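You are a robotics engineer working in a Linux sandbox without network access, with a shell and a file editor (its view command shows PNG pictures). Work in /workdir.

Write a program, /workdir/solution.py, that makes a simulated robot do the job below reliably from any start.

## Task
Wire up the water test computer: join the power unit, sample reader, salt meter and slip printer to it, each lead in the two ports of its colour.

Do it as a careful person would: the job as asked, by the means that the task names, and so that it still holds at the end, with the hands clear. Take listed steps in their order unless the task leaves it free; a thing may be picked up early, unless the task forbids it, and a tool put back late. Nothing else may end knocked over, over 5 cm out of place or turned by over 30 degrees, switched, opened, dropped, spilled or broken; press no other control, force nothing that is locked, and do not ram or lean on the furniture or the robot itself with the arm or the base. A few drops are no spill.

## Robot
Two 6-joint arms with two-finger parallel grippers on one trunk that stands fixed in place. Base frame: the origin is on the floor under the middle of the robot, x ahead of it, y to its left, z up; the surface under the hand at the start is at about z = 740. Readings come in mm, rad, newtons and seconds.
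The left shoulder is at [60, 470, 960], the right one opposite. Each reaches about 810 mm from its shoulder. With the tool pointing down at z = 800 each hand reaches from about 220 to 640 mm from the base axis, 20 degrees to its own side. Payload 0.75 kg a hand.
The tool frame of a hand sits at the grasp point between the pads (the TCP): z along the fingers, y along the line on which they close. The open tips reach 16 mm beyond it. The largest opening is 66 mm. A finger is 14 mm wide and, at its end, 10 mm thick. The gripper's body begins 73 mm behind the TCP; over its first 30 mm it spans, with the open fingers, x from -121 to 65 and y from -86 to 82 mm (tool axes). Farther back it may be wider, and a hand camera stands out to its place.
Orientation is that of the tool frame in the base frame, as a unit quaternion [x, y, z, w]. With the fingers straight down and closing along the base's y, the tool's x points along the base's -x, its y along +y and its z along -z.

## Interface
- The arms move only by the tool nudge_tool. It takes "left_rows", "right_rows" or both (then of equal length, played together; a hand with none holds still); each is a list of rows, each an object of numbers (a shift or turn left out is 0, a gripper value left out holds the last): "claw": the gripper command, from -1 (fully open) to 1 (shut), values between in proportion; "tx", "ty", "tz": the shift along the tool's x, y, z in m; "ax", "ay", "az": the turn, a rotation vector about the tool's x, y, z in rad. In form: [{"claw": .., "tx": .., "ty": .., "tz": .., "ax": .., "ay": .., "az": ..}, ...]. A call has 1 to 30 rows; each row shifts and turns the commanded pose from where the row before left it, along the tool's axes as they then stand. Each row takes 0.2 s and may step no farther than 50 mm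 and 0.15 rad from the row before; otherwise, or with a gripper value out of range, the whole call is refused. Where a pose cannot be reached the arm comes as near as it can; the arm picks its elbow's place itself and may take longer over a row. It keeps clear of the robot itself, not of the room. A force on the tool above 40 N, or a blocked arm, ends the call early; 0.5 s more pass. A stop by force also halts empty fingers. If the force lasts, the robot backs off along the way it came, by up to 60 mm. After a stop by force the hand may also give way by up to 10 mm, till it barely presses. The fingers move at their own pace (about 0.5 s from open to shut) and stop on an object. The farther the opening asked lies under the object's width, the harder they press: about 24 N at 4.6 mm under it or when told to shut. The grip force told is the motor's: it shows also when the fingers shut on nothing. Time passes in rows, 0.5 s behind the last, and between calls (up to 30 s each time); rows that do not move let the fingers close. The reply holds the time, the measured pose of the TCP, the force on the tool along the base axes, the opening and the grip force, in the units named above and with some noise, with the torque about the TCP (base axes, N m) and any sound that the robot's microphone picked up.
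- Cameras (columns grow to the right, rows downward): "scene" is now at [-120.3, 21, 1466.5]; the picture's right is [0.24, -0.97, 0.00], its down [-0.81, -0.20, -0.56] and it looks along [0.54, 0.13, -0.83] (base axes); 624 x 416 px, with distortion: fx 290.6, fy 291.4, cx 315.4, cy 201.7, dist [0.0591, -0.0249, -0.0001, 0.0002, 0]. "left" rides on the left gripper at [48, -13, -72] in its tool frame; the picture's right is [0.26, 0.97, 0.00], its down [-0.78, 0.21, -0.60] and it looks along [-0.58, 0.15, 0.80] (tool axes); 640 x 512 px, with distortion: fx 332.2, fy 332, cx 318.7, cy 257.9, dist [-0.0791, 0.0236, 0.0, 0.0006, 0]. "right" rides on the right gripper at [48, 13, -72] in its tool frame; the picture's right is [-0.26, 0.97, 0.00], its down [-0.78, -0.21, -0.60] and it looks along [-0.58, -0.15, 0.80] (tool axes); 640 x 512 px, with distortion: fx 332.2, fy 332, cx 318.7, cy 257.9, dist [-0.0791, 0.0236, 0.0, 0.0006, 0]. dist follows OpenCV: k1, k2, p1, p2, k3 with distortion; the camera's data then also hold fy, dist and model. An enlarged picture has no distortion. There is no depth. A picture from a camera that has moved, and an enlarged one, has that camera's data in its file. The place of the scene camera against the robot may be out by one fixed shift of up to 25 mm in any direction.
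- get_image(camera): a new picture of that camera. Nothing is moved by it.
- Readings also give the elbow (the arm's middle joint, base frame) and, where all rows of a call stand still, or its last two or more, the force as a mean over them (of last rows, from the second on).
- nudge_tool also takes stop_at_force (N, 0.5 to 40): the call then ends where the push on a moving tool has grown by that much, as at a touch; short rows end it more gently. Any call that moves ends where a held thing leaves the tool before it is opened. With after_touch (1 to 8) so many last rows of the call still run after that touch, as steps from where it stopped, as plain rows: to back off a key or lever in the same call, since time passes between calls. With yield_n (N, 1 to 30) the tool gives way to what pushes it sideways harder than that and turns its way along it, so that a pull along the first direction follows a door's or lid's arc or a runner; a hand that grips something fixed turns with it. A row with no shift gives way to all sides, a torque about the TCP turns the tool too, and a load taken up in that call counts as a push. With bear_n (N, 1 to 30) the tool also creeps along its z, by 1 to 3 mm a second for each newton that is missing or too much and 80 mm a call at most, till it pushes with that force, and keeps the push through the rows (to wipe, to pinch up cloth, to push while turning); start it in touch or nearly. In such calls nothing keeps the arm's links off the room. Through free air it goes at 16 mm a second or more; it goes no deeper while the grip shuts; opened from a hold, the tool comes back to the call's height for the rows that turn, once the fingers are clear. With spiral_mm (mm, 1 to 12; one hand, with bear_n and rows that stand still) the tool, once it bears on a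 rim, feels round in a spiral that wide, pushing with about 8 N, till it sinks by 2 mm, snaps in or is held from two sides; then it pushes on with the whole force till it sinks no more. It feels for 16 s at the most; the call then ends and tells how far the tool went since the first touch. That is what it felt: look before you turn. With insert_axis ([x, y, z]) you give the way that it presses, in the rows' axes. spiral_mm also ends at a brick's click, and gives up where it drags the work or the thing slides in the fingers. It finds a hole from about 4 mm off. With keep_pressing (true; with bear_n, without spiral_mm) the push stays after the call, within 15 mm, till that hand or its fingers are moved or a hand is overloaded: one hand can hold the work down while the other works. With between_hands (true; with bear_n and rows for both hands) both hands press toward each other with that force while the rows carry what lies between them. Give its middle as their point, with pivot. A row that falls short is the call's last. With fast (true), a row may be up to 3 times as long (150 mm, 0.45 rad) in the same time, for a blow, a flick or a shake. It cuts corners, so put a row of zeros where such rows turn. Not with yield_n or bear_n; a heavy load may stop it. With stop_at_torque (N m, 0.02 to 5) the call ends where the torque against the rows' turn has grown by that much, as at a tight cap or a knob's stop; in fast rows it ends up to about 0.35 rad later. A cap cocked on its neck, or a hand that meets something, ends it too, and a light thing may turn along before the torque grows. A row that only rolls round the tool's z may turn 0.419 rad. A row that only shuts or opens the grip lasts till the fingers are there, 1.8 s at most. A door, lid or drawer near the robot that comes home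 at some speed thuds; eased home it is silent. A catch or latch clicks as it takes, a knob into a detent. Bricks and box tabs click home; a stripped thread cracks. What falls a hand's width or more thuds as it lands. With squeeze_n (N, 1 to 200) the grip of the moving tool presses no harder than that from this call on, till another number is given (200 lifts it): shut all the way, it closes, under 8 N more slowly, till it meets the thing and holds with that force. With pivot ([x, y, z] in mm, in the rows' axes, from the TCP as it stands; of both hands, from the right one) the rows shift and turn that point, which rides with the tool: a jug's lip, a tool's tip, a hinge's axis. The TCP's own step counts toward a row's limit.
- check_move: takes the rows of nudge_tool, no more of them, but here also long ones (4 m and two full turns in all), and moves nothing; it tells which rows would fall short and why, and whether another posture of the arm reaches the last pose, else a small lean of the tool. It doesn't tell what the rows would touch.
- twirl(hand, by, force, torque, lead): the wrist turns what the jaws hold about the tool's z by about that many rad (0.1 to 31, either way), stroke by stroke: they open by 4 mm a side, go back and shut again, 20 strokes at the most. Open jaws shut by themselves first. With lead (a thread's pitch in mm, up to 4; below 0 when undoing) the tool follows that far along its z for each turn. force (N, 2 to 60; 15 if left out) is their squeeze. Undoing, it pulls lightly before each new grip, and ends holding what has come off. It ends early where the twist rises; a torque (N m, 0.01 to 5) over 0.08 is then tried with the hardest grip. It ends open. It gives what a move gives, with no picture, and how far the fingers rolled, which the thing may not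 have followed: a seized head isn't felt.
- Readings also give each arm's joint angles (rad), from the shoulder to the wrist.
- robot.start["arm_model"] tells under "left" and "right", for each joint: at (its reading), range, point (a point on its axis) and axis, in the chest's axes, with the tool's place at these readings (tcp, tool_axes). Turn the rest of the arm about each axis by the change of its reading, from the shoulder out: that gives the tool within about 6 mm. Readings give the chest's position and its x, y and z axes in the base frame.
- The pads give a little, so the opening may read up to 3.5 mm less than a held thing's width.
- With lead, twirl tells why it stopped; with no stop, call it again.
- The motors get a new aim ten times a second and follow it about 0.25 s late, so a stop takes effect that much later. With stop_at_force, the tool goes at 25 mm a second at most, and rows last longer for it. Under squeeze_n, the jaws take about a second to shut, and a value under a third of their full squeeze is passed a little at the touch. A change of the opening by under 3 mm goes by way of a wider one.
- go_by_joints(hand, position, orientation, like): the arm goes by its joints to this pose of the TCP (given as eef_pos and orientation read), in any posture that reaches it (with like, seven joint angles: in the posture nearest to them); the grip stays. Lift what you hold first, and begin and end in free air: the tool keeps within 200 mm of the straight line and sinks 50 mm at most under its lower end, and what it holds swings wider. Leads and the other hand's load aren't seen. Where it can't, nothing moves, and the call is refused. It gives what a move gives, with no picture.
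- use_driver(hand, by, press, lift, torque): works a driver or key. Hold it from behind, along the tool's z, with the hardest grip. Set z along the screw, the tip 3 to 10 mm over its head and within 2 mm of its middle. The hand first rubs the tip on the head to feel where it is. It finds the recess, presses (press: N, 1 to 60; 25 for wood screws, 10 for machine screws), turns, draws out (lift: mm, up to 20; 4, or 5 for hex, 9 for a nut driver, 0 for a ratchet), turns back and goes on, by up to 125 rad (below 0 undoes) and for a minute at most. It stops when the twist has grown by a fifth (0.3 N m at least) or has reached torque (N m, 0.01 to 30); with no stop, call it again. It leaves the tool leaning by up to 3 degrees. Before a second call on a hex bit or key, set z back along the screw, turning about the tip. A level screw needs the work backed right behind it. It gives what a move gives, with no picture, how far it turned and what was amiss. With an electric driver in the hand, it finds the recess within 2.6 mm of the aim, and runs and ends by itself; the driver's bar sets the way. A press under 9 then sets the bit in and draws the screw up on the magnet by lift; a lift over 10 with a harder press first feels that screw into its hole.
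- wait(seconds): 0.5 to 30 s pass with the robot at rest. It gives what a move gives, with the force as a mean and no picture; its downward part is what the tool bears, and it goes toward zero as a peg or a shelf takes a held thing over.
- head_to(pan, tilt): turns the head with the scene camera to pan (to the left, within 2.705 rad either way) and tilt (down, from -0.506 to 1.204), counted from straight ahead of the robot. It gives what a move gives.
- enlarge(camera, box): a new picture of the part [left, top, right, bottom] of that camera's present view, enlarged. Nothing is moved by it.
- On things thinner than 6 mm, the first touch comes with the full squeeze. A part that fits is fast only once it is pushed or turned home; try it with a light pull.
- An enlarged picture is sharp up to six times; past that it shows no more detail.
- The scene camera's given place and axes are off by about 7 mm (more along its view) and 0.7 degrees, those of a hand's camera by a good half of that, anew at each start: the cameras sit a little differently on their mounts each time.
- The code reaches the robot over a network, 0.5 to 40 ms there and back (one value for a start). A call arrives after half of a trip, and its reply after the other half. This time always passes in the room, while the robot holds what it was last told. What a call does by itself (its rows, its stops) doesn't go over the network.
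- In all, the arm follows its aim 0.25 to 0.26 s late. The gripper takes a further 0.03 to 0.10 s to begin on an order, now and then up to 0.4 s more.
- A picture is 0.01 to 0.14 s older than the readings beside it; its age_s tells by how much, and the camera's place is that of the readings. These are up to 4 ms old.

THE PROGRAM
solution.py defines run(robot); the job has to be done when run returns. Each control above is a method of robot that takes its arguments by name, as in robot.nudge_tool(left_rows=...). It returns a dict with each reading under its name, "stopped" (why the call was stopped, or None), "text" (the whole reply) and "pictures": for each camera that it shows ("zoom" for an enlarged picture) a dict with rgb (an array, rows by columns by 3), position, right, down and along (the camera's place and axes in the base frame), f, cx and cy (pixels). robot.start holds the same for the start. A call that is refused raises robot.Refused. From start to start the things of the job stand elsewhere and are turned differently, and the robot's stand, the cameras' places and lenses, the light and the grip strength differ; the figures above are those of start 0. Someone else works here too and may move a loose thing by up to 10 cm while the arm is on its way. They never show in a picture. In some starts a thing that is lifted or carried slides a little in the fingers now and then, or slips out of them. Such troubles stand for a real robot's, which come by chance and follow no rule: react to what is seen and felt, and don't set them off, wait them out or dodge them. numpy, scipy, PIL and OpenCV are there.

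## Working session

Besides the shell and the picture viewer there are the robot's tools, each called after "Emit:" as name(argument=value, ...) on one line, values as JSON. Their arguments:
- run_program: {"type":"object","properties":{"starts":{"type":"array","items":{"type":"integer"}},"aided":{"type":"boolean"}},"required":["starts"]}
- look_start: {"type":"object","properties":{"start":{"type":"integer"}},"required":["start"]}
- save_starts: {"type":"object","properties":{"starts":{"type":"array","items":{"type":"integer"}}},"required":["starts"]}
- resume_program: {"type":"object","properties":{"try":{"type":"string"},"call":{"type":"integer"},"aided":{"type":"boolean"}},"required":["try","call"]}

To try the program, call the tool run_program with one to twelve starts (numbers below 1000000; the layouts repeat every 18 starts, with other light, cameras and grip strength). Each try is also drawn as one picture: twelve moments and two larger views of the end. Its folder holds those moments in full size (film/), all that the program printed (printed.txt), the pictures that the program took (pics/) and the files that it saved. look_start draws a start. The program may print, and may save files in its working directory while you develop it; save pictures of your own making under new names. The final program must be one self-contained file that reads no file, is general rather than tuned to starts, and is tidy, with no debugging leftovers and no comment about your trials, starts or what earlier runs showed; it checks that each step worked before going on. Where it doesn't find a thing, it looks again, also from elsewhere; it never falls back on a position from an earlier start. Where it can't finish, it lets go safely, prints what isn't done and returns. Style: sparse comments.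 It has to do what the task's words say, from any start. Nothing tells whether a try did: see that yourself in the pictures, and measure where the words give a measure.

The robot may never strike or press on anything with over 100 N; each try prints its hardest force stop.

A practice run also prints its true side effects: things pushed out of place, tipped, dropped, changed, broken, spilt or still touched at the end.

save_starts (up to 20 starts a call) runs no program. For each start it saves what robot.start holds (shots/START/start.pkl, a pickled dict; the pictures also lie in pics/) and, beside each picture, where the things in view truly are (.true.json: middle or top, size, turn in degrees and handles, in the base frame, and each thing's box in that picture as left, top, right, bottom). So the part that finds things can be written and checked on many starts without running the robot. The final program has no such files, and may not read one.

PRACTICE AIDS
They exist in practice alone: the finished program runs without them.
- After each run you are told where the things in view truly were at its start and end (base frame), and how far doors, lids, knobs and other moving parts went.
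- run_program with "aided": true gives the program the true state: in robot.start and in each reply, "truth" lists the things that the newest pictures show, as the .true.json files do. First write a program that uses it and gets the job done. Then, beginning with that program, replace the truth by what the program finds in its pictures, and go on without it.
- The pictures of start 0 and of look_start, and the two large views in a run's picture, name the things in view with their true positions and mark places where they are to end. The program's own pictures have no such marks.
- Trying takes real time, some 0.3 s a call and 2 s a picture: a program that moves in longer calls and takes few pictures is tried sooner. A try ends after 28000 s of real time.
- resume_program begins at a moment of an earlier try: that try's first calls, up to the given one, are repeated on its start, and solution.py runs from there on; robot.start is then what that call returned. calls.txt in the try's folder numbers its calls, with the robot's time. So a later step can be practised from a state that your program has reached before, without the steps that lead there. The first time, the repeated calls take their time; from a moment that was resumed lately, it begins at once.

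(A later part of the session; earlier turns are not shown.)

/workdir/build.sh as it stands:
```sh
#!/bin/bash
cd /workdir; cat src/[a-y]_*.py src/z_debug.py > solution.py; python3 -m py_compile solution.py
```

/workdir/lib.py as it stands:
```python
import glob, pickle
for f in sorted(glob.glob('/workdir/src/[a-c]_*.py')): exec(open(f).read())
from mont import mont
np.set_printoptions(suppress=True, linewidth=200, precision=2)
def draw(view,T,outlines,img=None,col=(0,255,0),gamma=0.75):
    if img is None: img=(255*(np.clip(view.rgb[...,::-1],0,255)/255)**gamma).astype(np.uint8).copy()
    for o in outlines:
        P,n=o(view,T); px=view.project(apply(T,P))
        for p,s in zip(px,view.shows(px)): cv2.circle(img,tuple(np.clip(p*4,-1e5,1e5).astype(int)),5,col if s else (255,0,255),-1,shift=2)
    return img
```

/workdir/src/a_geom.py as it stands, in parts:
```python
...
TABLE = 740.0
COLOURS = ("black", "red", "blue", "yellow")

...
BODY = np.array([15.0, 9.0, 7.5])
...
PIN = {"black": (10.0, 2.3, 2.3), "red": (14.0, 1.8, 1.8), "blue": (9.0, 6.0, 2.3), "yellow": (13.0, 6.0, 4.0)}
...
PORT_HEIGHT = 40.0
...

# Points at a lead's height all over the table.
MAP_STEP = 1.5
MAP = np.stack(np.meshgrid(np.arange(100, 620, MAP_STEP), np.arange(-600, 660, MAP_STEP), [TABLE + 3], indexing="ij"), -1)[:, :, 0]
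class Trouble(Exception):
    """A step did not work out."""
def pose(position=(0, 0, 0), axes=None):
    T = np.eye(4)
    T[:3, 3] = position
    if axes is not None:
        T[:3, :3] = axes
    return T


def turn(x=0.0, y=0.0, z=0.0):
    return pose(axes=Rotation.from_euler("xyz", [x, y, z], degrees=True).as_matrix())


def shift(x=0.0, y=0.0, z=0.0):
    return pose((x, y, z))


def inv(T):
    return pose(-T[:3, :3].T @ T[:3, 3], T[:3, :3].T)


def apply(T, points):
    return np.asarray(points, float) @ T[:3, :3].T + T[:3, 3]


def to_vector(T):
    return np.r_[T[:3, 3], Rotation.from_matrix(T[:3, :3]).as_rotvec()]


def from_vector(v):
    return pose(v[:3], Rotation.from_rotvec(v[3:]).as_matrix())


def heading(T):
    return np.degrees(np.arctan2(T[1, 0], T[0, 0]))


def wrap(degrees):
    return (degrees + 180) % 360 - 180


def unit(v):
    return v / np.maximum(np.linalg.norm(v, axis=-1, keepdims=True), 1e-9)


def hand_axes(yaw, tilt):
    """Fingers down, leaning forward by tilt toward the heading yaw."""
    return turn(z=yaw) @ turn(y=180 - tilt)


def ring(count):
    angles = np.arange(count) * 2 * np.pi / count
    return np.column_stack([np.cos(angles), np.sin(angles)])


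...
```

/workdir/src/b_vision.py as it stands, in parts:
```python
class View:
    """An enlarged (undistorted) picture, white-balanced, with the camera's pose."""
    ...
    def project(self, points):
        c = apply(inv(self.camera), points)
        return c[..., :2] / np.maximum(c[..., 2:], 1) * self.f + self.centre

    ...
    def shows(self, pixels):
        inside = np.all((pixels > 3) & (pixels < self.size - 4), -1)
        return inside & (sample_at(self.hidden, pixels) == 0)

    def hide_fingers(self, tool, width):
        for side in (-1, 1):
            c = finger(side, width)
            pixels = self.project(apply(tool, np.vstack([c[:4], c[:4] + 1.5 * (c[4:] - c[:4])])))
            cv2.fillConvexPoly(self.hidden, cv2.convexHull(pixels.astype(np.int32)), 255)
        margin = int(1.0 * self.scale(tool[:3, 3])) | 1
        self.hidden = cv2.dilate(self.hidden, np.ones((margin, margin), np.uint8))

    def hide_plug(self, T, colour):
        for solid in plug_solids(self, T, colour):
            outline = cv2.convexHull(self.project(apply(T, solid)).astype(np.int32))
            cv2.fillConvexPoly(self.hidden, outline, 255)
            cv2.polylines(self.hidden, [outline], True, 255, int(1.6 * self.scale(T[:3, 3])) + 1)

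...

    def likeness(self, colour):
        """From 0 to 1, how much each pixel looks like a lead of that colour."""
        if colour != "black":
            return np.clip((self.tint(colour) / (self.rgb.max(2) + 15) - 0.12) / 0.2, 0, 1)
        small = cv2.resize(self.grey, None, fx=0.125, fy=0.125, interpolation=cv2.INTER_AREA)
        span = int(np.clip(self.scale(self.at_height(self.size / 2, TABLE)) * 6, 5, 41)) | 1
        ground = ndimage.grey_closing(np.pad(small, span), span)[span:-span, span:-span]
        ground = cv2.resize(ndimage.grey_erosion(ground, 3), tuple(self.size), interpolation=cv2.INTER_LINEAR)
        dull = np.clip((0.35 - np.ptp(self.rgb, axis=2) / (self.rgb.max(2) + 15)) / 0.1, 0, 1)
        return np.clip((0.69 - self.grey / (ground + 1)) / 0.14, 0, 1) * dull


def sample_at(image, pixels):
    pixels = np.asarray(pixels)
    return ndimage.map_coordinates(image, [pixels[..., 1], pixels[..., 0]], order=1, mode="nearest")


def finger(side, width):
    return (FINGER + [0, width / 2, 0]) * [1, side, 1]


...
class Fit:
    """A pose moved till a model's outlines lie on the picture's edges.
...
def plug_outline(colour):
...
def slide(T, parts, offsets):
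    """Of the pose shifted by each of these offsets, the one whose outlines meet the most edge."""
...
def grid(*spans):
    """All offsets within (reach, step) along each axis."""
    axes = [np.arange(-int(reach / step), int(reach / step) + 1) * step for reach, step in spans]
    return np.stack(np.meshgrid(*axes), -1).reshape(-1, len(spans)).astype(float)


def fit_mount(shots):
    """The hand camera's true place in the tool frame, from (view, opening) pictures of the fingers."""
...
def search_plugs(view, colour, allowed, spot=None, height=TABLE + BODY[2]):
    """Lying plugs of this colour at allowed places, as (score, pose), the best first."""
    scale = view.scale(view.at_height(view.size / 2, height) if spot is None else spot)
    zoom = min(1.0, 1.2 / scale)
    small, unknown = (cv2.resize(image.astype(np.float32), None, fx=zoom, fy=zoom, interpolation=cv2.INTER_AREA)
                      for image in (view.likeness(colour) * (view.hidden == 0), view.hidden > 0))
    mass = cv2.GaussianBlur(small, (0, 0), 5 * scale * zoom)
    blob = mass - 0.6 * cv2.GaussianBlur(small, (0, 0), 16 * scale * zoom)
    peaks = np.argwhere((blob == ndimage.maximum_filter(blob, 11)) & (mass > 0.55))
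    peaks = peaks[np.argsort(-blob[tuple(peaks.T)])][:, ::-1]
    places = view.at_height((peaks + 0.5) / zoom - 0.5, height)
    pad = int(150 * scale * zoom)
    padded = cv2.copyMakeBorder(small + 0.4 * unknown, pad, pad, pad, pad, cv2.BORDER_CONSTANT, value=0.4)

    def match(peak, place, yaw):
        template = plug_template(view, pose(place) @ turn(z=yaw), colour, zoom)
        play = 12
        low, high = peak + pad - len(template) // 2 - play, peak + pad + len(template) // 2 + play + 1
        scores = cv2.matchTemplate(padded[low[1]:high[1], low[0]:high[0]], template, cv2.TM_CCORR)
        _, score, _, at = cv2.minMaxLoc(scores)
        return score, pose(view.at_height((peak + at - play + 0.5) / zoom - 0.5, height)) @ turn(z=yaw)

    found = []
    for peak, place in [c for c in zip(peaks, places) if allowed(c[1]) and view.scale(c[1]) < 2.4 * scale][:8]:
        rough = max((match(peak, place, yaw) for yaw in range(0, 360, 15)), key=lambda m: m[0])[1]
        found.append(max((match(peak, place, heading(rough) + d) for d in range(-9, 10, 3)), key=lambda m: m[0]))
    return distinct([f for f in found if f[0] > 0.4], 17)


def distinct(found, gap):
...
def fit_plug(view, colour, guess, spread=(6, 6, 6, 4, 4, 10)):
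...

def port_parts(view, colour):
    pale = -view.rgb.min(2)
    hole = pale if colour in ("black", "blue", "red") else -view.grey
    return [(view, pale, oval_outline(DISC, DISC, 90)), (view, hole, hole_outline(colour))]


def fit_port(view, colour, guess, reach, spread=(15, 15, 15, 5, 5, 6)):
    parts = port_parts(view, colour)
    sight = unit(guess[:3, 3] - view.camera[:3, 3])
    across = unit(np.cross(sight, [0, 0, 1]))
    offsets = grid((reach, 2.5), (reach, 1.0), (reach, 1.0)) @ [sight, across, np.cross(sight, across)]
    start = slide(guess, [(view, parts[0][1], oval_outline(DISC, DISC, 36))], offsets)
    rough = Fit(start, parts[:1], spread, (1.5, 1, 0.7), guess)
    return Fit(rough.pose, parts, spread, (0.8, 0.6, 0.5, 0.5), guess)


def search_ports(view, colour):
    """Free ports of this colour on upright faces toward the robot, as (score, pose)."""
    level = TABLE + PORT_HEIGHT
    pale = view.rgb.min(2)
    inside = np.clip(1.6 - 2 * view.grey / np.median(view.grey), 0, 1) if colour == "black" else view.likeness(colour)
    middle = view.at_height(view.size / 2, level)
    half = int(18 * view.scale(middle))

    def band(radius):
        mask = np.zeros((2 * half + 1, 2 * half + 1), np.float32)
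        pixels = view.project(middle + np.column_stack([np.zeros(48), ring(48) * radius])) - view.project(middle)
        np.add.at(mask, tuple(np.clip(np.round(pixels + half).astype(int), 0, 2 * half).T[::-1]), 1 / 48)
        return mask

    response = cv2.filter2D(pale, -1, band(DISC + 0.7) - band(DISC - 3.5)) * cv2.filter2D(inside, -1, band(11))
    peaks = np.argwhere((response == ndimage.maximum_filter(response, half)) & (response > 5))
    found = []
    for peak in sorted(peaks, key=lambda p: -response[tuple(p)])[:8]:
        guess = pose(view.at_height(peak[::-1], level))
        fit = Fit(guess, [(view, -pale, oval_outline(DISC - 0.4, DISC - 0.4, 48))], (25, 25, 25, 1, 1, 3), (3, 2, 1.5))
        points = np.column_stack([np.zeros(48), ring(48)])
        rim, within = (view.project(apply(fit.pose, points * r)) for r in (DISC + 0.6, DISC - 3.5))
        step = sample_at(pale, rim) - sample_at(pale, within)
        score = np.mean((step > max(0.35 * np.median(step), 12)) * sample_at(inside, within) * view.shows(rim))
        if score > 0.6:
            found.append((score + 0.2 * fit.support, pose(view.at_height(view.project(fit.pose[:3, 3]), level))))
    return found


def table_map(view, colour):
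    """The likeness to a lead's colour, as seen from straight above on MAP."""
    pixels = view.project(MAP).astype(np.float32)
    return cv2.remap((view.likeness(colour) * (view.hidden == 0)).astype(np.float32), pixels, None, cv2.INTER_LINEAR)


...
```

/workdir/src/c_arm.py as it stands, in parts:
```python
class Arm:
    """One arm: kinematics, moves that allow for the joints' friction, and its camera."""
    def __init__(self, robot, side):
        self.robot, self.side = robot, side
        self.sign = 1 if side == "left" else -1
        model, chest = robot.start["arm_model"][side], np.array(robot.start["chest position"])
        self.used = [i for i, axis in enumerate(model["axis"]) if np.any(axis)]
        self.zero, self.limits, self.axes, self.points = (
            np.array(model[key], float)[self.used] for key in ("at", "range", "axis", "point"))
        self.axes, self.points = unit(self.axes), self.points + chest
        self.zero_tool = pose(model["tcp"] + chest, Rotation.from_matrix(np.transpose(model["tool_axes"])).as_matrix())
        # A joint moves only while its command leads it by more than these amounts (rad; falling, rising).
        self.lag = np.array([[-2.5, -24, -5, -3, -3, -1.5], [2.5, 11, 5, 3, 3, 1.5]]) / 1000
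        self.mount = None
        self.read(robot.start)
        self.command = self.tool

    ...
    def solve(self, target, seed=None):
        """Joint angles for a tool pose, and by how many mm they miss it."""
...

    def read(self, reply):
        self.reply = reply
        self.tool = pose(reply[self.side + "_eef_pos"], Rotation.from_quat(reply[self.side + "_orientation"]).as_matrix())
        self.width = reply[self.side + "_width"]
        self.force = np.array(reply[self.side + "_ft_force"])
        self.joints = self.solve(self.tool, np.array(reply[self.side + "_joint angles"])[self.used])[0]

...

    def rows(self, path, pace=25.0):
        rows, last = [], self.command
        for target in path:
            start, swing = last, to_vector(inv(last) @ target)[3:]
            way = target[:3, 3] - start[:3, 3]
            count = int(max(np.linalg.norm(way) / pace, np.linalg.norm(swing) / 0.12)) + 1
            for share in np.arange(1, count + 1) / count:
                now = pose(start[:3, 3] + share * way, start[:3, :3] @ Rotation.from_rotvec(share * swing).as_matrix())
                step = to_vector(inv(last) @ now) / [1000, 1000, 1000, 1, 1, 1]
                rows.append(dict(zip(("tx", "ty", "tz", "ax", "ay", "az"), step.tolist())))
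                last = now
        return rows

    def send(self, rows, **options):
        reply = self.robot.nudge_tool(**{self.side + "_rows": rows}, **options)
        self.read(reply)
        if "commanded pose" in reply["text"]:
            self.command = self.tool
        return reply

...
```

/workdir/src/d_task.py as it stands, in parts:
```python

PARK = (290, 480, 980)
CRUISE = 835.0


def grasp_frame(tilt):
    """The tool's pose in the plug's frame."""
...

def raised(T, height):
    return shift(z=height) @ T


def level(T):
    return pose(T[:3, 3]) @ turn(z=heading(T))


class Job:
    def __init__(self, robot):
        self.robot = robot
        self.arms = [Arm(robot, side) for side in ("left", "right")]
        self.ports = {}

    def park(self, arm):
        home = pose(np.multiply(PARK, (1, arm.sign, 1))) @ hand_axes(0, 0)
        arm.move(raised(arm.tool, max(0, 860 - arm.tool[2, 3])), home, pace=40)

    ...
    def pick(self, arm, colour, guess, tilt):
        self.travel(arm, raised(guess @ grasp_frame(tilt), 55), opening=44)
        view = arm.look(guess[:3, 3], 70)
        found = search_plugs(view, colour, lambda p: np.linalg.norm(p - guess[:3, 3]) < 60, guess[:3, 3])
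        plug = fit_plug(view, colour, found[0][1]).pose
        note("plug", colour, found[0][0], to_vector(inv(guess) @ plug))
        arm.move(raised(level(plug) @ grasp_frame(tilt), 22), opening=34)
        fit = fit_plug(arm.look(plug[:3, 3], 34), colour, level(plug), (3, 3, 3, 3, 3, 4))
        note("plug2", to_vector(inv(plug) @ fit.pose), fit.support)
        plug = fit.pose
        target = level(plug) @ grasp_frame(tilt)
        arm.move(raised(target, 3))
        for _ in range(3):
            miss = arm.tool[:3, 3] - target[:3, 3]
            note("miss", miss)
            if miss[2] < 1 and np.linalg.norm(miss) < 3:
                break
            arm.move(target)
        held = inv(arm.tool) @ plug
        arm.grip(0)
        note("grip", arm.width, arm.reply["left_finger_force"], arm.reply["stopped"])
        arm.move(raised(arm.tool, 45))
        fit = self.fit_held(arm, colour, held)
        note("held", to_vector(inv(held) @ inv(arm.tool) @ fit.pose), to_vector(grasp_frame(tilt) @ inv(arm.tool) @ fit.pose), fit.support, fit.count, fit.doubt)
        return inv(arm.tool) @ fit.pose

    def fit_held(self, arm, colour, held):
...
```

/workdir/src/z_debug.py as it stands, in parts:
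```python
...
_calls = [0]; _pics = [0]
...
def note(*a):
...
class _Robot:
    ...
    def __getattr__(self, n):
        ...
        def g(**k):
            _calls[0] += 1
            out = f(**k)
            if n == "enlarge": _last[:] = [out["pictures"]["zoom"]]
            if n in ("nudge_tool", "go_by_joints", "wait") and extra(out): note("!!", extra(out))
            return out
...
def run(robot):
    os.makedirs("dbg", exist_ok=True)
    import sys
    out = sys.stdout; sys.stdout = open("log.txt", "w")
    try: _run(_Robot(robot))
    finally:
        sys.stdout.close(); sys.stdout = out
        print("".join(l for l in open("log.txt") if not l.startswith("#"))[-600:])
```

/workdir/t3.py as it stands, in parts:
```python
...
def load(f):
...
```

View /workdir/v/m.png

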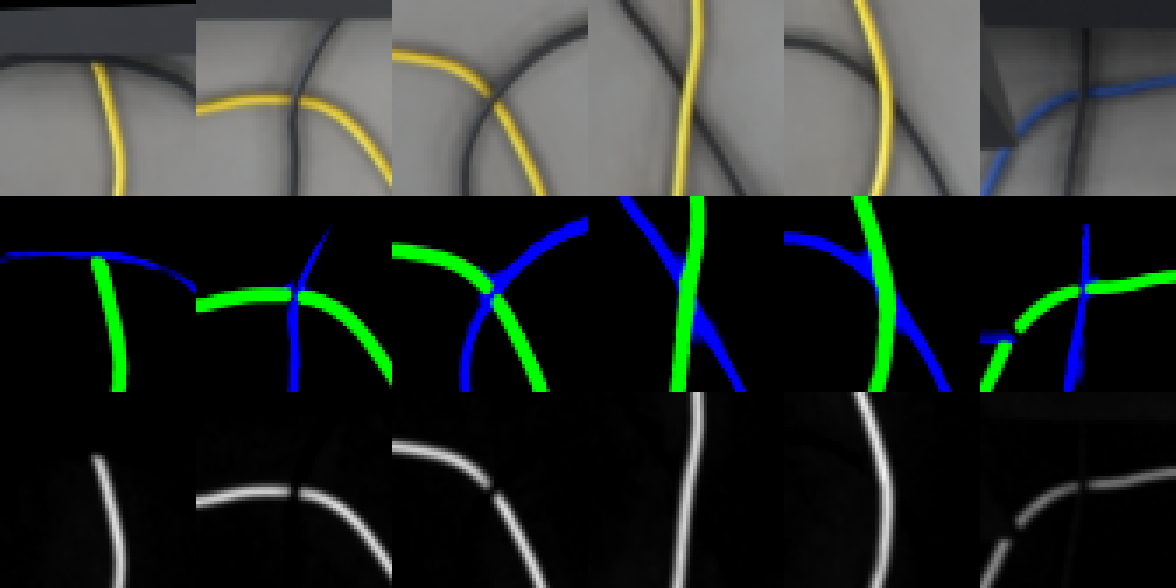

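```bash
cd /workdir && python3 - <<'E'
s=open('src/b_vision.py').read()
s=s[:s.index("def table_map")]+'''def table_map(view, image):
    """The image as seen from straight above, on the points of MAP."""
    return cv2.remap((image * (view.hidden == 0)).astype(np.float32), view.project(MAP).astype(np.float32), None,
                     cv2.INTER_LINEAR)


def map_disc(width):
    return cv2.getStructuringElement(cv2.MORPH_ELLIPSE, (int(width / MAP_STEP) | 1,) * 2)


def search_crossings(view, allowed):
    """Where one lead lies over another, as (upper colour, lower colour, place)."""
    maps = {colour: table_map(view, view.likeness(colour)) for colour in COLOURS}
    bulky = cv2.dilate(np.max([cv2.erode(m, map_disc(13)) for m in maps.values()], 0), map_disc(30)) > 0.6
    passes = {}
    for colour in COLOURS:
        thin = cv2.dilate(maps[colour] * allowed(MAP) * ~bulky, map_disc(4))
        passes[colour] = np.zeros(thin.shape, bool)
        for way, radii in itertools.product(ring(48)[:24], ((6, 9, 12, 15), (11, 14, 17, 20))):
            kernel = np.zeros((31, 31), np.uint8)
            kernel[tuple(np.round(15 + np.outer(np.r_[radii, np.negative(radii)], way) / MAP_STEP).astype(int).T)] = 1
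            passes[colour] |= cv2.erode(thin, kernel) > 0.7
    found = []
    for one, other in itertools.combinations(COLOURS, 2):
        hits = passes[one] & passes[other]
        labels, count = ndimage.label(cv2.dilate(hits.astype(np.uint8), map_disc(8)))
        for spot in (hits & (labels == k) for k in range(1, count + 1)):
            place = MAP[spot].mean(0)
            if spot.sum() < 4 or np.ptp(MAP[spot], axis=0).max() > 22:
                continue
            tint = table_map(view, view.tint(other)) * (np.linalg.norm(MAP - place, axis=-1) < 16)
            pieces = np.bincount(ndimage.label(tint > 0.55 * tint.max(), np.ones((3, 3)))[0].ravel())[1:]
            found.append((one, other, place) if np.sum(pieces > 3) > 1 else (other, one, place))
    return found
'''
open('src/b_vision.py','w').write(s)
E
python3 t5.py
```

```text
start15 0.84 0.82 | 0.95 0.95 | 0.95 0.94 0.44 | 0.92 0.92 0.48 0:red/bla(103,-596) 0:red/bla(103,654) 0:red/bla(615,-596) 0:red/bla(615,654) 0:blu/bla(103,-596) 0:blu/bla(103,654) 0:blu/bla(615,-596) 0:blu/bla(615,654) 0:yel/bla(103,-596) 1.9 3.0 6.7
start18 0.92 0.85 | 0.97 0.96 | 0.97 0.96 | 0.94 0.94 0:red/bla(103,-596) 0:red/bla(103,654) 0:red/bla(615,-596) 0:red/bla(615,654) 0:blu/bla(103,-596) 0:blu/bla(103,654) 0:blu/bla(262,485) 0:blu/bla(615,-596) 0:blu/bla(615,654) 1.9 2.7 6.0
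start7 0.93 0.90 | 0.92 0.66 | 0.99 0.99 | 0.98 0.97 0:red/bla(103,-596) 0:red/bla(103,654) 0:red/bla(615,-596) 0:red/bla(615,654) 0:blu/bla(103,-596) 0:blu/bla(103,654) 0:blu/bla(615,-596) 0:bla/blu(615,654) 0:yel/bla(103,-596) 1.7 2.8 6.4
start19 0.86 0.82 | 0.98 0.97 | 0.98 0.96 | 0.94 0.94 0.41 0:red/bla(103,-596) 0:red/bla(103,654) 0:red/bla(615,-596) 0:red/bla(615,654) 0:blu/bla(103,-596) 0:blu/bla(103,654) 0:blu/bla(615,-596) 0:blu/bla(615,654) 0:yel/bla(103,-596) 1.7 2.3 8.8
start20 0.89 0.86 | 0.99 0.99 | 0.98 0.98 | 0.98 0.97 0:red/bla(103,-596) 0:red/bla(103,654) 0:red/bla(615,-596) 0:red/bla(615,654) 0:blu/bla(103,-596) 0:blu/bla(103,654) 0:blu/bla(615,-596) 0:blu/bla(615,654) 0:yel/bla(103,-596) 1.9 2.2 8.0
start25 0.89 0.82 | 0.90 0.56 | 0.97 0.97 | 0.97 0.97 0:red/bla(103,-596) 0:red/bla(103,654) 0:red/bla(615,-596) 0:bla/red(615,654) 0:blu/bla(103,-596) 0:blu/bla(103,654) 0:blu/bla(615,-596) 0:blu/bla(615,654) 0:yel/bla(103,-596) 1.8 2.0 7.3
start27 0.91 0.81 0.66 | 0.98 0.97 | 0.96 0.96 | 0.97 0.96 0:red/bla(103,-596) 0:red/bla(103,654) 0:red/bla(615,-596) 0:bla/red(615,654) 0:blu/bla(103,-596) 0:blu/bla(103,654) 0:blu/bla(615,-596) 0:blu/bla(615,654) 0:yel/bla(103,-596) 1.6 2.5 7.5
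start31 0.91 0.87 | 0.99 0.98 | 0.98 0.98 | 0.97 0.97 0:red/bla(103,-596) 0:red/bla(103,654) 0:red/bla(615,-596) 0:red/bla(615,654) 0:blu/bla(103,-596) 0:blu/bla(103,654) 0:blu/bla(615,-596) 0:blu/bla(615,654) 0:yel/bla(103,-596) 1.6 2.7 8.0
start32 0.89 0.83 0.58 | 0.97 0.96 | 0.98 0.97 | 0.96 0.94 0:red/bla(103,-596) 0:red/bla(103,654) 0:red/bla(615,-596) 0:red/bla(615,654) 0:blu/bla(103,-596) 0:blu/bla(103,654) 0:blu/bla(615,-596) 0:bla/blu(615,654) 0:yel/bla(103,-596) 1.5 2.1 8.1
```

```bash
cd /workdir && sed -i 's/passes\[colour\] |= cv2.erode(thin, kernel) > 0.7/passes[colour] |= cv2.erode(thin, kernel, borderValue=0) > 0.7/' src/b_vision.py && python3 t5.py | cut -c1-8,58-
```

```text
start15 2 0.48 0:yel/bla(284,99) 1:yel/bla(282,97) 1.7 2.2 1.6
start18 lu/bla(262,485) 1:yel/bla(255,111) 1.9 2.8 1.6
start7 02.4 1.1
start19 1 1.7 1.6 1.5
start20 ed/bla(207,-323) 1.3 1.5 1.6
start25 la/blu(198,180) 1.3 1.9 1.8
start27 6 1:bla/yel(338,69) 1:yel/bla(445,90) 3:red/bla(284,-245) 3:bla/yel(333,65) 1.4 2.8 2.2
start31  2.9 1.8
start32 4 1:bla/yel(264,50) 3:bla/yel(259,51) 1.5 1.8 1.7
```

```bash
cd /workdir && python3 - <<'E'
s=open('src/a_geom.py').read()
s=s.replace('COLOURS = ("black", "red", "blue", "yellow")','''DEVICES = {"black": "power unit", "blue": "sample reader", "red": "salt meter", "yellow": "slip printer"}
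COLOURS = tuple(DEVICES)
DEVICE_TOP = {"black": 826, "blue": 843, "red": 820, "yellow": 870}
COMPUTER_TOP = 815''')
s=s.replace('''
# Points at a lead''','''HAND = np.array([(x, y, z) for z, xs in ((-73, np.linspace(-121, 65, 13)), (-125, (-121, 75)))
                 for x in xs for y in (-86, -30, 30, 86)])

# Points at a lead''')
s=s.replace('''    return np.asarray(points, float) @ T[:3, :3].T + T[:3, 3]
''','''    if T.ndim > 2:
        return points @ T[:, :3, :3].transpose(0, 2, 1) + T[:, None, :3, 3]
    return np.asarray(points, float) @ T[:3, :3].T + T[:3, 3]
''')
s+='''

def raised(T, height):
    return shift(z=height) @ T


def level(T):
    return pose(T[:3, 3]) @ turn(z=heading(T))


def distance(a, b):
    return np.linalg.norm(a[..., :3, 3] - b[..., :3, 3], axis=-1)


def excess(x):
    return np.maximum(x, 0) ** 2
'''
s=s.replace("return np.degrees(np.arctan2(T[1, 0], T[0, 0]))","return np.degrees(np.arctan2(T[..., 1, 0], T[..., 0, 0]))")
open('src/a_geom.py','w').write(s)

s=open('src/b_vision.py').read()
s=s.replace("def likeness(self, colour):","def likeness(self, colour, dark=0.69):").replace("np.clip((0.69 - self.grey","np.clip((dark - self.grey")
s=s.replace('''    passes = {}
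''','''    maps["black"] *= 1 - cv2.dilate(np.max([maps[colour] for colour in COLOURS[1:]], 0), map_disc(7))
    passes = {}
''')
s=s.replace('''def port_parts(''','''def fit_held(view, colour, guess, search=False):
    """The plug between the pads, where it can only have slid and pitched."""
    parts = [(view, view.tint(colour), plug_outline(colour))]
    spread, reaches = (3, 0.7, 3, 1, 4, 1), (3, 2, 1.2, 0.8, 0.5, 0.5)
    best = Fit(guess, parts, spread, reaches)
    if search and best.support < 0.75:
        offsets = grid((12, 1), (0, 1), (9, 1)) @ guess[:3, :3].T
        fits = [Fit(slide(guess @ turn(y=pitch), parts, offsets), parts, spread, reaches[1:]) for pitch in range(-30, 31, 10)]
        best = max([best] + fits, key=lambda fit: fit.support * min(fit.count, 50))
    return best


def clutter_along(view, colour, plug, places):
    """How many square mm of leads the fingers would meet at each of these places along a lying plug."""
    masks = {c: view.likeness(c, 0.58) * (view.hidden == 0) for c in COLOURS}
    view.hide_plug(plug, colour)
    masks[colour] *= view.hidden == 0
    footprint = np.array(list(itertools.product(range(-7, 8), (*range(-19, -12), *range(13, 20)), (-5, 8))), float)
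    points = footprint + np.multiply.outer(places, [1, 0, 0])[:, None]
    return sample_at(np.max(list(masks.values()), 0), view.project(apply(plug, points))).sum(1)


def port_parts(''')
s=s.replace('''    return Fit(rough.pose, parts, spread, (0.8, 0.6, 0.5, 0.5), guess)
''','''    fit = Fit(rough.pose, parts, spread, (0.8, 0.6, 0.5, 0.5), guess)
    within = view.project(apply(fit.pose, np.column_stack([np.zeros(48), ring(48) * 11])))
    within = within[view.shows(within)]
    if fit.count < 30 or len(within) < 8 or np.mean(sample_at(disc_likeness(view, colour), within)) < 0.5:
        fit.support = 0.0
    return fit
''')
s=s.replace('''def fit_port(''','''def disc_likeness(view, colour):
    if colour != "black":
        return view.likeness(colour)
    dull = np.ptp(view.rgb, axis=2) < 0.3 * (view.rgb.max(2) + 15)
    return np.clip(2.2 - 3 * view.grey / np.percentile(view.grey, 85), 0, 1) * dull


def fit_port(''')
s=s.replace('''    inside = np.clip(1.6 - 2 * view.grey / np.median(view.grey), 0, 1) if colour == "black" else view.likeness(colour)
''','''    inside = disc_likeness(view, colour)
''')
s=s.replace("    level = TABLE + PORT_HEIGHT\n","    height = TABLE + PORT_HEIGHT\n").replace("view.size / 2, level)","view.size / 2, height)").replace("peak[::-1], level)","peak[::-1], height)").replace("[:3, 3]), level))))","[:3, 3]), height))))")
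s=s.replace('''        score = np.mean((step > max''','''        score = np.mean((step > max''')
open('src/b_vision.py','w').write(s)

s=open('src/c_arm.py').read()
s=s.replace('''        self.mount = None
''','''        self.lens = robot.start["pictures"][side]
        self.mount = None
        # From the scene camera's frame to the frame of this arm's readings.
        self.frame = np.eye(4)
        self.held, self.snapped = None, False
''')
s=s.replace('''    def read(self, reply):
        self.reply = reply
''','''    def strain(self, tools):
        """How awkward these tool poses are for the joints and for the plate that the arms stand on."""
        shoulder, elbow, wrist = self.points[[1, 2, 4]]
        upper, fore, hand = np.linalg.norm([elbow - shoulder, wrist - elbow, self.zero_tool[:3, 3] - wrist], axis=1)
        along = tools[:, :3, 2]
        way = tools[:, :3, 3] - hand * along - shoulder
        span, out = np.linalg.norm(way, axis=1), unit(way * [1, 1, 0])
        slope = np.arcsin(way[:, 2] / span) - np.arccos(np.clip((span ** 2 + fore ** 2 - upper ** 2) / (2 * span * fore), -1, 1))
        outward, sideways = np.sum(along * out, 1), np.abs(np.cross(out, along)[:, 2])
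        ahead = outward * np.cos(slope) + along[:, 2] * np.sin(slope)
        bend = outward * np.sin(slope) - along[:, 2] * np.cos(slope)
        yaw = wrap(heading(tools) + 180)
        roll = np.maximum(np.abs(yaw - np.degrees(np.arctan2(out[:, 1], out[:, 0]))), np.abs(yaw) + 20)
        body = apply(tools, HAND)
        plate = np.minimum(190 - body[..., 0], 850 - body[..., 2]).max(1)
        return (excess((span / (upper + fore) - 0.92) / 0.018) + excess((0.3 - bend - 0.5 * sideways) / 0.08)
                + excess((-0.2 - ahead) / 0.06) + excess((roll - 105) / 14) + excess(plate / 5))

    def read(self, reply):
''')
s=s.replace('''        self.force = np.array(reply[self.side + "_ft_force"])
''','')
s=s.replace('''    def rows(self, path, pace=25.0):
        rows, last = [], self.command
        for target in path:
            start, swing = last, to_vector(inv(last) @ target)[3:]
            way = target[:3, 3] - start[:3, 3]
            count = int(max(np.linalg.norm(way) / pace, np.linalg.norm(swing) / 0.12)) + 1
''','''    def rows(self, path, pace=25.0):
        rows, last = [], self.command
        for target in path:
            start, swing = last, to_vector(inv(last) @ target)[3:]
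            way = target[:3, 3] - start[:3, 3]
            count = int(max(np.linalg.norm(way) / pace, np.linalg.norm(swing) / max(0.12, pace / 400))) + 1
''')
s=s[:s.index("    def send(self")]+'''    def can_follow(self, path):
        try:
            return "fall short" not in self.robot.check_move(**{self.side + "_rows": self.rows(path, 250)[:30]})["text"]
        except self.robot.Refused:
            return False

    def send(self, rows, **options):
        try:
            reply = self.robot.nudge_tool(**{self.side + "_rows": rows}, **options)
        except self.robot.Refused as refusal:
            raise Trouble(f"the {self.side} arm refused a move: {refusal}")
        self.read(reply)
        self.snapped |= "snap" in "".join(line for line in reply["text"].splitlines() if "heard" in line)
        if reply["stopped"] or "commanded pose" in reply["text"]:
            self.command = self.tool
        if self.held is not None and self.width < 11:
            self.held = None
            raise Trouble("the plug slipped out of the fingers")
        return reply["stopped"]

    def drive(self, path, pace=25.0, opening=None):
        """Commands these poses in turn, as they are."""
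        rows = self.rows(path, pace)
        if opening is not None:
            rows[0]["claw"] = 1 - opening / 33
        self.command = path[-1]
        for first in range(0, len(rows), 30):
            stopped = self.send(rows[first:first + 30])
            if stopped:
                raise Trouble(f"the {self.side} arm was stopped: {stopped}")

    def aim(self, target, seed=None):
        """The command that brings the joints to this pose in spite of their friction."""
        start = self.joints if seed is None else seed
        goal = self.solve(target, start)[0]
        way = goal - start
        lead = np.where(way > 0, self.lag[1], self.lag[0])
        if seed is None:
            lead = np.where(np.abs(way) < 0.0012, np.clip(self.lead(), *self.lag), lead)
        return target @ inv(self.forward(goal)[0]) @ self.forward(goal + lead)[0], goal

    def move(self, *targets, pace=25.0, opening=None):
        path, seed = [], None
        for target in targets:
            command, goal = self.aim(target, seed)
            path.append(command)
            before, seed = self.joints if seed is None else seed, goal
        self.drive(path, pace, opening)
        if distance(self.tool, targets[-1]) > 30:
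            self.command = self.tool
            raise Trouble(f"the {self.side} arm fell short")
        self.learn_lag(self.joints - before)

    def learn_lag(self, way):
        lead = self.lead()
        for j in range(6 if abs(self.joints[4]) > 0.25 else 3):
            moved = abs(way[j]) > 0.0025
            edge = int(way[j] > 0 if moved else lead[j] > self.lag[:, j].mean())
            change = lead[j] - self.lag[edge, j]
            if moved or change * (2 * edge - 1) > 0:
                self.lag[edge if j == 1 else slice(None), j] += (0.5 if moved else 0.9) * np.clip(change, -0.015, 0.015)

    def settle(self, target, tolerance, tries=3):
        """Moves to the pose and corrects till the miss along each base axis is within tolerance."""
        for _ in range(tries):
            self.move(target)
            note("miss", self.tool[:3, 3] - target[:3, 3])
            if np.all(np.abs(self.tool[:3, 3] - target[:3, 3]) < tolerance):
                return

    def travel(self, target, opening=None):
        """Goes there by way of a height that clears the leads."""
        path = [raised(T, max(0, CRUISE - T[2, 3])) for T in (self.tool, target)] + [target]
        self.move(*(T for T, before in zip(path, [self.tool] + path) if T is target or not np.allclose(T, before)),
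                  pace=35, opening=opening)

    def park(self):
        home = pose(np.multiply(PARK, (1, self.sign, 1))) @ hand_axes(0, 0)
        if distance(self.tool, home) > 25:
            self.move(raised(self.tool, max(0, 850 - self.tool[2, 3])), home, pace=45)

    def grip(self, opening):
        if opening:
            self.held = None
        return self.send([{"claw": 1 - opening / 33}])

    def picture(self, box):
        return self.robot.enlarge(camera=self.side, box=[int(v) for v in box])["pictures"]["zoom"]

    def calibrate(self):
        """Finds where the camera truly sits from how it sees the fingers against the table."""
        best = -1
        for yaw in (0, -45, 45):
            self.move(pose((330, 200 * self.sign, 905)) @ hand_axes(yaw, -10), pace=40, opening=34)
            shots = []
            for opening in (34, 66):
                self.grip(opening)
                view = View(self.picture((120, 80, 520, 400)))
                view.camera = inv(self.tool) @ view.given
                shots.append((view, self.width))
            mount, support = fit_mount(shots)
            note("calibration", self.side, support, to_vector(inv(view.camera) @ mount))
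            if support > best:
                best, self.mount = support, mount
            if best > 0.85:
                return

    def look(self, point, radius):
        """A view round this point, so many mm to each side, with the fingers masked."""
        c = apply(inv(self.tool @ self.mount), point)
        size = np.array(self.lens["rgb"].shape[1::-1])
        scale = self.lens["f"] / max(c[2], 30)
        half = size / 2 * np.clip(2 * radius * scale / size[1], 1 / 6, 1)
        middle = np.clip(c[:2] * scale + [self.lens["cx"], self.lens["cy"]], half, size - half)
        view = View(self.picture(np.r_[middle - half, middle + half]), self.tool @ self.mount)
        view.hide_fingers(self.tool, self.width)
        return view
'''
s='''

PARK = (290, 480, 980)
CRUISE = 818.0
'''+s
open('src/c_arm.py','w').write(s)
E
cat > src/d_bench.py <<'E'


class Port:
    def __init__(self, colour, place):
        self.colour, self.place = colour, place
        self.on_computer = self.filled = False
        self.failures = 0

    def __str__(self):
        return f"the {self.colour} port of the {'computer' if self.on_computer else DEVICES[self.colour]}"


class Bench:
    """What the cameras show of ports and leads, in the scene camera's frame."""

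    def __init__(self, robot, arms):
        self.robot, self.arms = robot, arms
        self.ports, self.views, self.loose = [], [], {}
        # What the hand cameras saw from close by: (colour, pose, whether a plug lay there).
        self.sightings = []

    def ports_of(self, colour):
        return sorted((p for p in self.ports if p.colour == colour), key=lambda p: p.place[1, 3])

    def depth(self, points):
        """How far behind the devices' faces these points lie."""
        xs, ys = np.transpose([p.place[:2, 3] for p in self.ports])
        return points[..., 0] - xs[np.argmin(np.abs(points[..., 1:2] - ys), -1)]

    def on_table(self, points):
        ys, depth = [p.place[1, 3] for p in self.ports], self.depth(points)
        return (depth < -18) & (depth > -360) & (points[..., 1] > min(ys) - 170) & (points[..., 1] < max(ys) + 200)

    def crowding(self, tools):
        """How close the hand comes to table, devices and seated plugs in these tool poses."""
        body = apply(tools, HAND)
        room = body[..., 2] - TABLE - 12
        for port in self.ports:
            x, y = np.moveaxis(body[..., :2] - port.place[:2, 3], -1, 0)
            half, top = (50, COMPUTER_TOP) if port.on_computer else (80, DEVICE_TOP[port.colour])
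            top = np.where(port.on_computer & (x > 95), 1020, np.minimum(top, 845 + x))
            room = np.where((np.abs(y) < half) & (x > -10), np.minimum(room, body[..., 2] - top), room)
            if port.filled:
                room = np.where((np.abs(y) < 32) & (x > -55), np.minimum(room, body[..., 2] - 785), room)
        fingers = apply(tools, np.vstack([finger(side, 30) for side in (-1, 1)]))
        return excess((15 - room.min(1)) / 5) + excess((self.depth(fingers).max(1) + 8) / 2.5)

    def scene_views(self, x, ys=(390, 30, -330), half=(84, 56)):
        for arm in self.arms:
            arm.park()
        middles = self.scene.project([[x, y, TABLE] for y in ys])
        boxes = np.clip(np.hstack([middles - half, middles + half]), 0, np.tile(self.scene.size, 2))
        return [View(self.robot.enlarge(camera="scene", box=[int(v) for v in box])["pictures"]["zoom"]) for box in boxes]

    def hand_views(self, stands):
        """Views from above the table's near side, from each (sideways offset, tilt) of each arm."""
        views = []
        for arm in self.arms:
            for y, tilt in stands:
                arm.move(pose((285, y * arm.sign, 935)) @ hand_axes(0, tilt), pace=45, opening=66)
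                views.append(arm.look(arm.tool[:3, 3], 500))
                views[-1].camera = inv(arm.frame) @ views[-1].camera
            arm.park()
        return views

    def find_ports(self):
        found, views = {}, []
        for attempt in range(4):
            if attempt < 3:
                self.robot.head_to(pan=0.03 + 0.05 * attempt, tilt=0.95 - 0.04 * attempt)
                self.scene = View(self.robot.get_image(camera="scene")["pictures"]["scene"])
                views += self.scene_views(520) if attempt == 0 else self.scene_views(540, range(-450, 600, 200), (60, 40))
            else:
                views += self.hand_views(((400, 0), (200, 0)))
            found = {c: distinct([f for view in views for f in search_ports(view, c) if f[0] > 0.85], 70) for c in COLOURS}
            if all(len(pair) >= 2 for pair in found.values()):
                break
        self.ports = [Port(c, place) for c, pair in found.items() if len(pair) >= 2 for _, place in pair[:2]]
        if not self.ports:
            raise Trouble("no pair of ports was found")
        middle = np.median([p.place[1, 3] for p in self.ports])
        for colour in {p.colour for p in self.ports}:
            min(self.ports_of(colour), key=lambda p: abs(p.place[1, 3] - middle)).on_computer = True
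        note("ports", [p.place for p in self.ports])

    def check_ports(self):
        """Follows ports that have moved, and notices plugs that have come out."""
        for colour in COLOURS:
            free = distinct([f for view in self.views for f in search_ports(view, colour)], 30)
            for port in self.ports_of(colour):
                score, place = max((f for f in free if distance(f[1], port.place) < 125), key=lambda f: f[0], default=(0, None))
                if port.filled and score: note("filled port scores", str(port), score)
                if score > 1.1:
                    if port.filled: note("CAME OUT", str(port))
                    port.filled = False
                    if distance(place, port.place) > 6:
                        note("PORT MOVED", str(port), place)
                        port.place = pose(place[:3, 3], port.place[:3, :3])

    def find_plugs(self, views, colour):
        found = distinct([f for view in views for f in search_plugs(view, colour, self.on_table)], 28)
        for seen_colour, seen, there in self.sightings:
            for k, (score, plug) in enumerate(found):
                if seen_colour == colour and distance(seen, plug) < 20:
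                    found[k] = (max(score, 0.75), seen) if there else (score - 0.2, plug)
        return sorted(found, key=lambda f: -f[0])

    def survey(self):
        """Looks the bench over; where plugs are missing, the hands look too."""
        self.views = self.scene_views(np.median([p.place[0, 3] for p in self.ports]) - 105)
        self.check_ports()
        extra = []
        for colour in COLOURS:
            wanted = sum(not p.filled for p in self.ports_of(colour))
            found = self.find_plugs(self.views, colour) if wanted else []
            if sum(score > 0.7 for score, _ in found) < wanted:
                extra = extra or self.hand_views(((400, -25), (140, -25)))
                found = self.find_plugs(self.views + extra, colour)
            if wanted: note("loose", colour, found[:3])
            self.loose[colour] = sorted((plug for score, plug in found[:wanted] if score > 0.5), key=lambda T: T[1, 3])

    def crossings(self, pair):
        """Where these two leads cross, as (upper colour, place), the farthest from the robot first."""
        kept = []
        for view in self.views + self.hand_views(((130, -35),)):
            for upper, lower, place in search_crossings(view, self.on_table):
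                if {upper, lower} == set(pair) and all(np.linalg.norm(place - other) > 35 for _, other in kept):
                    kept.append((upper, place))
        return sorted(kept, key=lambda crossing: -crossing[1][0])

    def clear_spots(self):
        """Poses at which a plug could be laid down, and how crowded each is."""
        taken = np.max([table_map(view, view.likeness(c, 0.6)) for view in self.views for c in COLOURS], 0) > 0.6
        room = ndimage.distance_transform_edt(~(taken & self.on_table(MAP))) * MAP_STEP
        places = MAP[::12, ::12].reshape(-1, 3) * [1, 1, 0] + [0, 0, TABLE + BODY[2]]
        depth = self.depth(places)
        places = places[(depth < -65) & (depth > -240) & self.on_table(places + [0, 120, 0]) & self.on_table(places - [0, 120, 0])]
        spots = np.tile([turn(z=yaw) for yaw in range(-90, 91, 18)], (len(places), 1, 1, 1))
        spots[..., :3, 3] = places[:, None]
        spots = spots.reshape(-1, 4, 4)
        along = apply(spots, np.array([[x, 0, 0] for x in (-22, -8, 8, 22)], float))
        room = sample_at(room, (along[..., 1::-1] - MAP[0, 0, 1::-1]) / MAP_STEP).min(1)
        return spots, excess((34 - room) / 8) + (heading(spots) / 50) ** 2
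E
cat > src/e_hands.py <<'E'


STAND_OFF = 50.0


def grasp_frame(tilt, flip=0):
    """The tool's pose in the plug's frame."""
    return shift(-1, 0, -2.5) @ hand_axes(flip, tilt) @ shift(z=-16)


def strain(bench, arm, tools):
    """How awkward these tool poses of the scene frame are; beyond AWKWARD they are not to be tried."""
    tools = np.reshape(tools, (-1, 4, 4))
    return arm.strain(arm.frame @ tools) + bench.crowding(tools)


def register(bench, arm):
    """Ties the arm's frame to the scene camera's by looking at a port."""
    for port in sorted(bench.ports, key=lambda p: abs(p.place[1, 3] - 190 * arm.sign))[:3]:
        arm.travel(port.place @ shift(-95, 0, 35) @ hand_axes(0, 20), opening=66)
        fit = fit_port(arm.look(port.place[:3, 3], 70), port.colour, port.place, 40, (30, 30, 30, 5, 5, 8))
        note("register", arm.side, fit.pose[:3, 3] - port.place[:3, 3], fit.support)
        if fit.support > 0.7:
            arm.frame = pose(fit.pose[:3, 3] - port.place[:3, 3])
            return


def sight_plug(bench, arm, colour, guess, grasp):
    """Finds the plug from above. Gives its pose, and where along it the fingers can come down."""
    arm.travel(raised(guess @ grasp, 55), opening=62)
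    for radius in (70, 160):
        view = arm.look(guess[:3, 3], radius)
        near = lambda p: np.linalg.norm(p - guess[:3, 3]) < 0.7 * radius and bench.on_table(apply(inv(arm.frame), p))
        found = [f for f in search_plugs(view, colour, near, guess[:3, 3], guess[2, 3]) if f[0] > 0.58]
        if found:
            break
    else:
        bench.sightings.append((colour, inv(arm.frame) @ guess, False))
        raise Trouble(f"no {colour} plug lies where it was seen")
    score, plug = max(found, key=lambda f: f[0] - distance(f[1], guess) / 250)
    fit = fit_plug(view, colour, plug)
    plug = level(fit.pose)
    note("plug", colour, score, fit.support, to_vector(inv(guess) @ fit.pose))
    if distance(plug, guess) > 45 or strain(bench, arm, inv(arm.frame) @ plug @ grasp)[0] > 1.5 * AWKWARD:
        bench.sightings.append((colour, inv(arm.frame) @ plug, True))
        raise Trouble(f"the {colour} plug lies otherwise than it seemed")
    places = np.arange(-47, 32, 2.0)
    return plug, places, clutter_along(view, colour, plug, places)


def pick(bench, arm, colour, guess, grasp, wary):
    """Takes a lying plug; leads that lie across it are combed off first."""
    plug, places, clutter = sight_plug(bench, arm, colour, arm.frame @ guess, grasp)
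    arm.move(raised(plug @ grasp, 24), opening=32)
    fit = fit_plug(arm.look(plug[:3, 3], 36), colour, plug, (3, 3, 3, 4, 5, 4))
    note("plug2", to_vector(inv(plug) @ fit.pose), fit.support, "clutter", clutter[::3].astype(int).tolist())
    if fit.support > 0.4:
        plug = level(fit.pose)
    at = lambda x: plug @ shift(x + 1) @ grasp
    if wary or clutter[places == -1][0] > 14:
        fits = strain(bench, arm, [inv(arm.frame) @ at(x) for x in places]) < 1.5 * AWKWARD
        cost = clutter + 1000 * ~fits + np.abs(np.abs(places) - 24) / 4 + 8 * (places * (-1) ** wary > 0) * (wary > 1 or 1)
        cost += 6 * (places > 0) + 40 * (np.abs(places) < 14)
        start = places[np.argmin(cost)]
        end = max(places[fits].max(), -1) if start < 0 else max(places[fits].min(), -21)
        note("COMB", start, end)
        arm.move(raised(at(start), 24), raised(at(start), 3))
        arm.settle(at(start), (2.5, 2, 1.2))
        arm.move(at(end), pace=8)
    else:
        arm.move(raised(at(-1), 3))
    arm.settle(at(-1), (2.2, 2.2, 1.3))
    if arm.grip(0):
        arm.grip(30)
        arm.move(raised(at(-1), 3))
        arm.grip(0)
    note("grip", arm.width)
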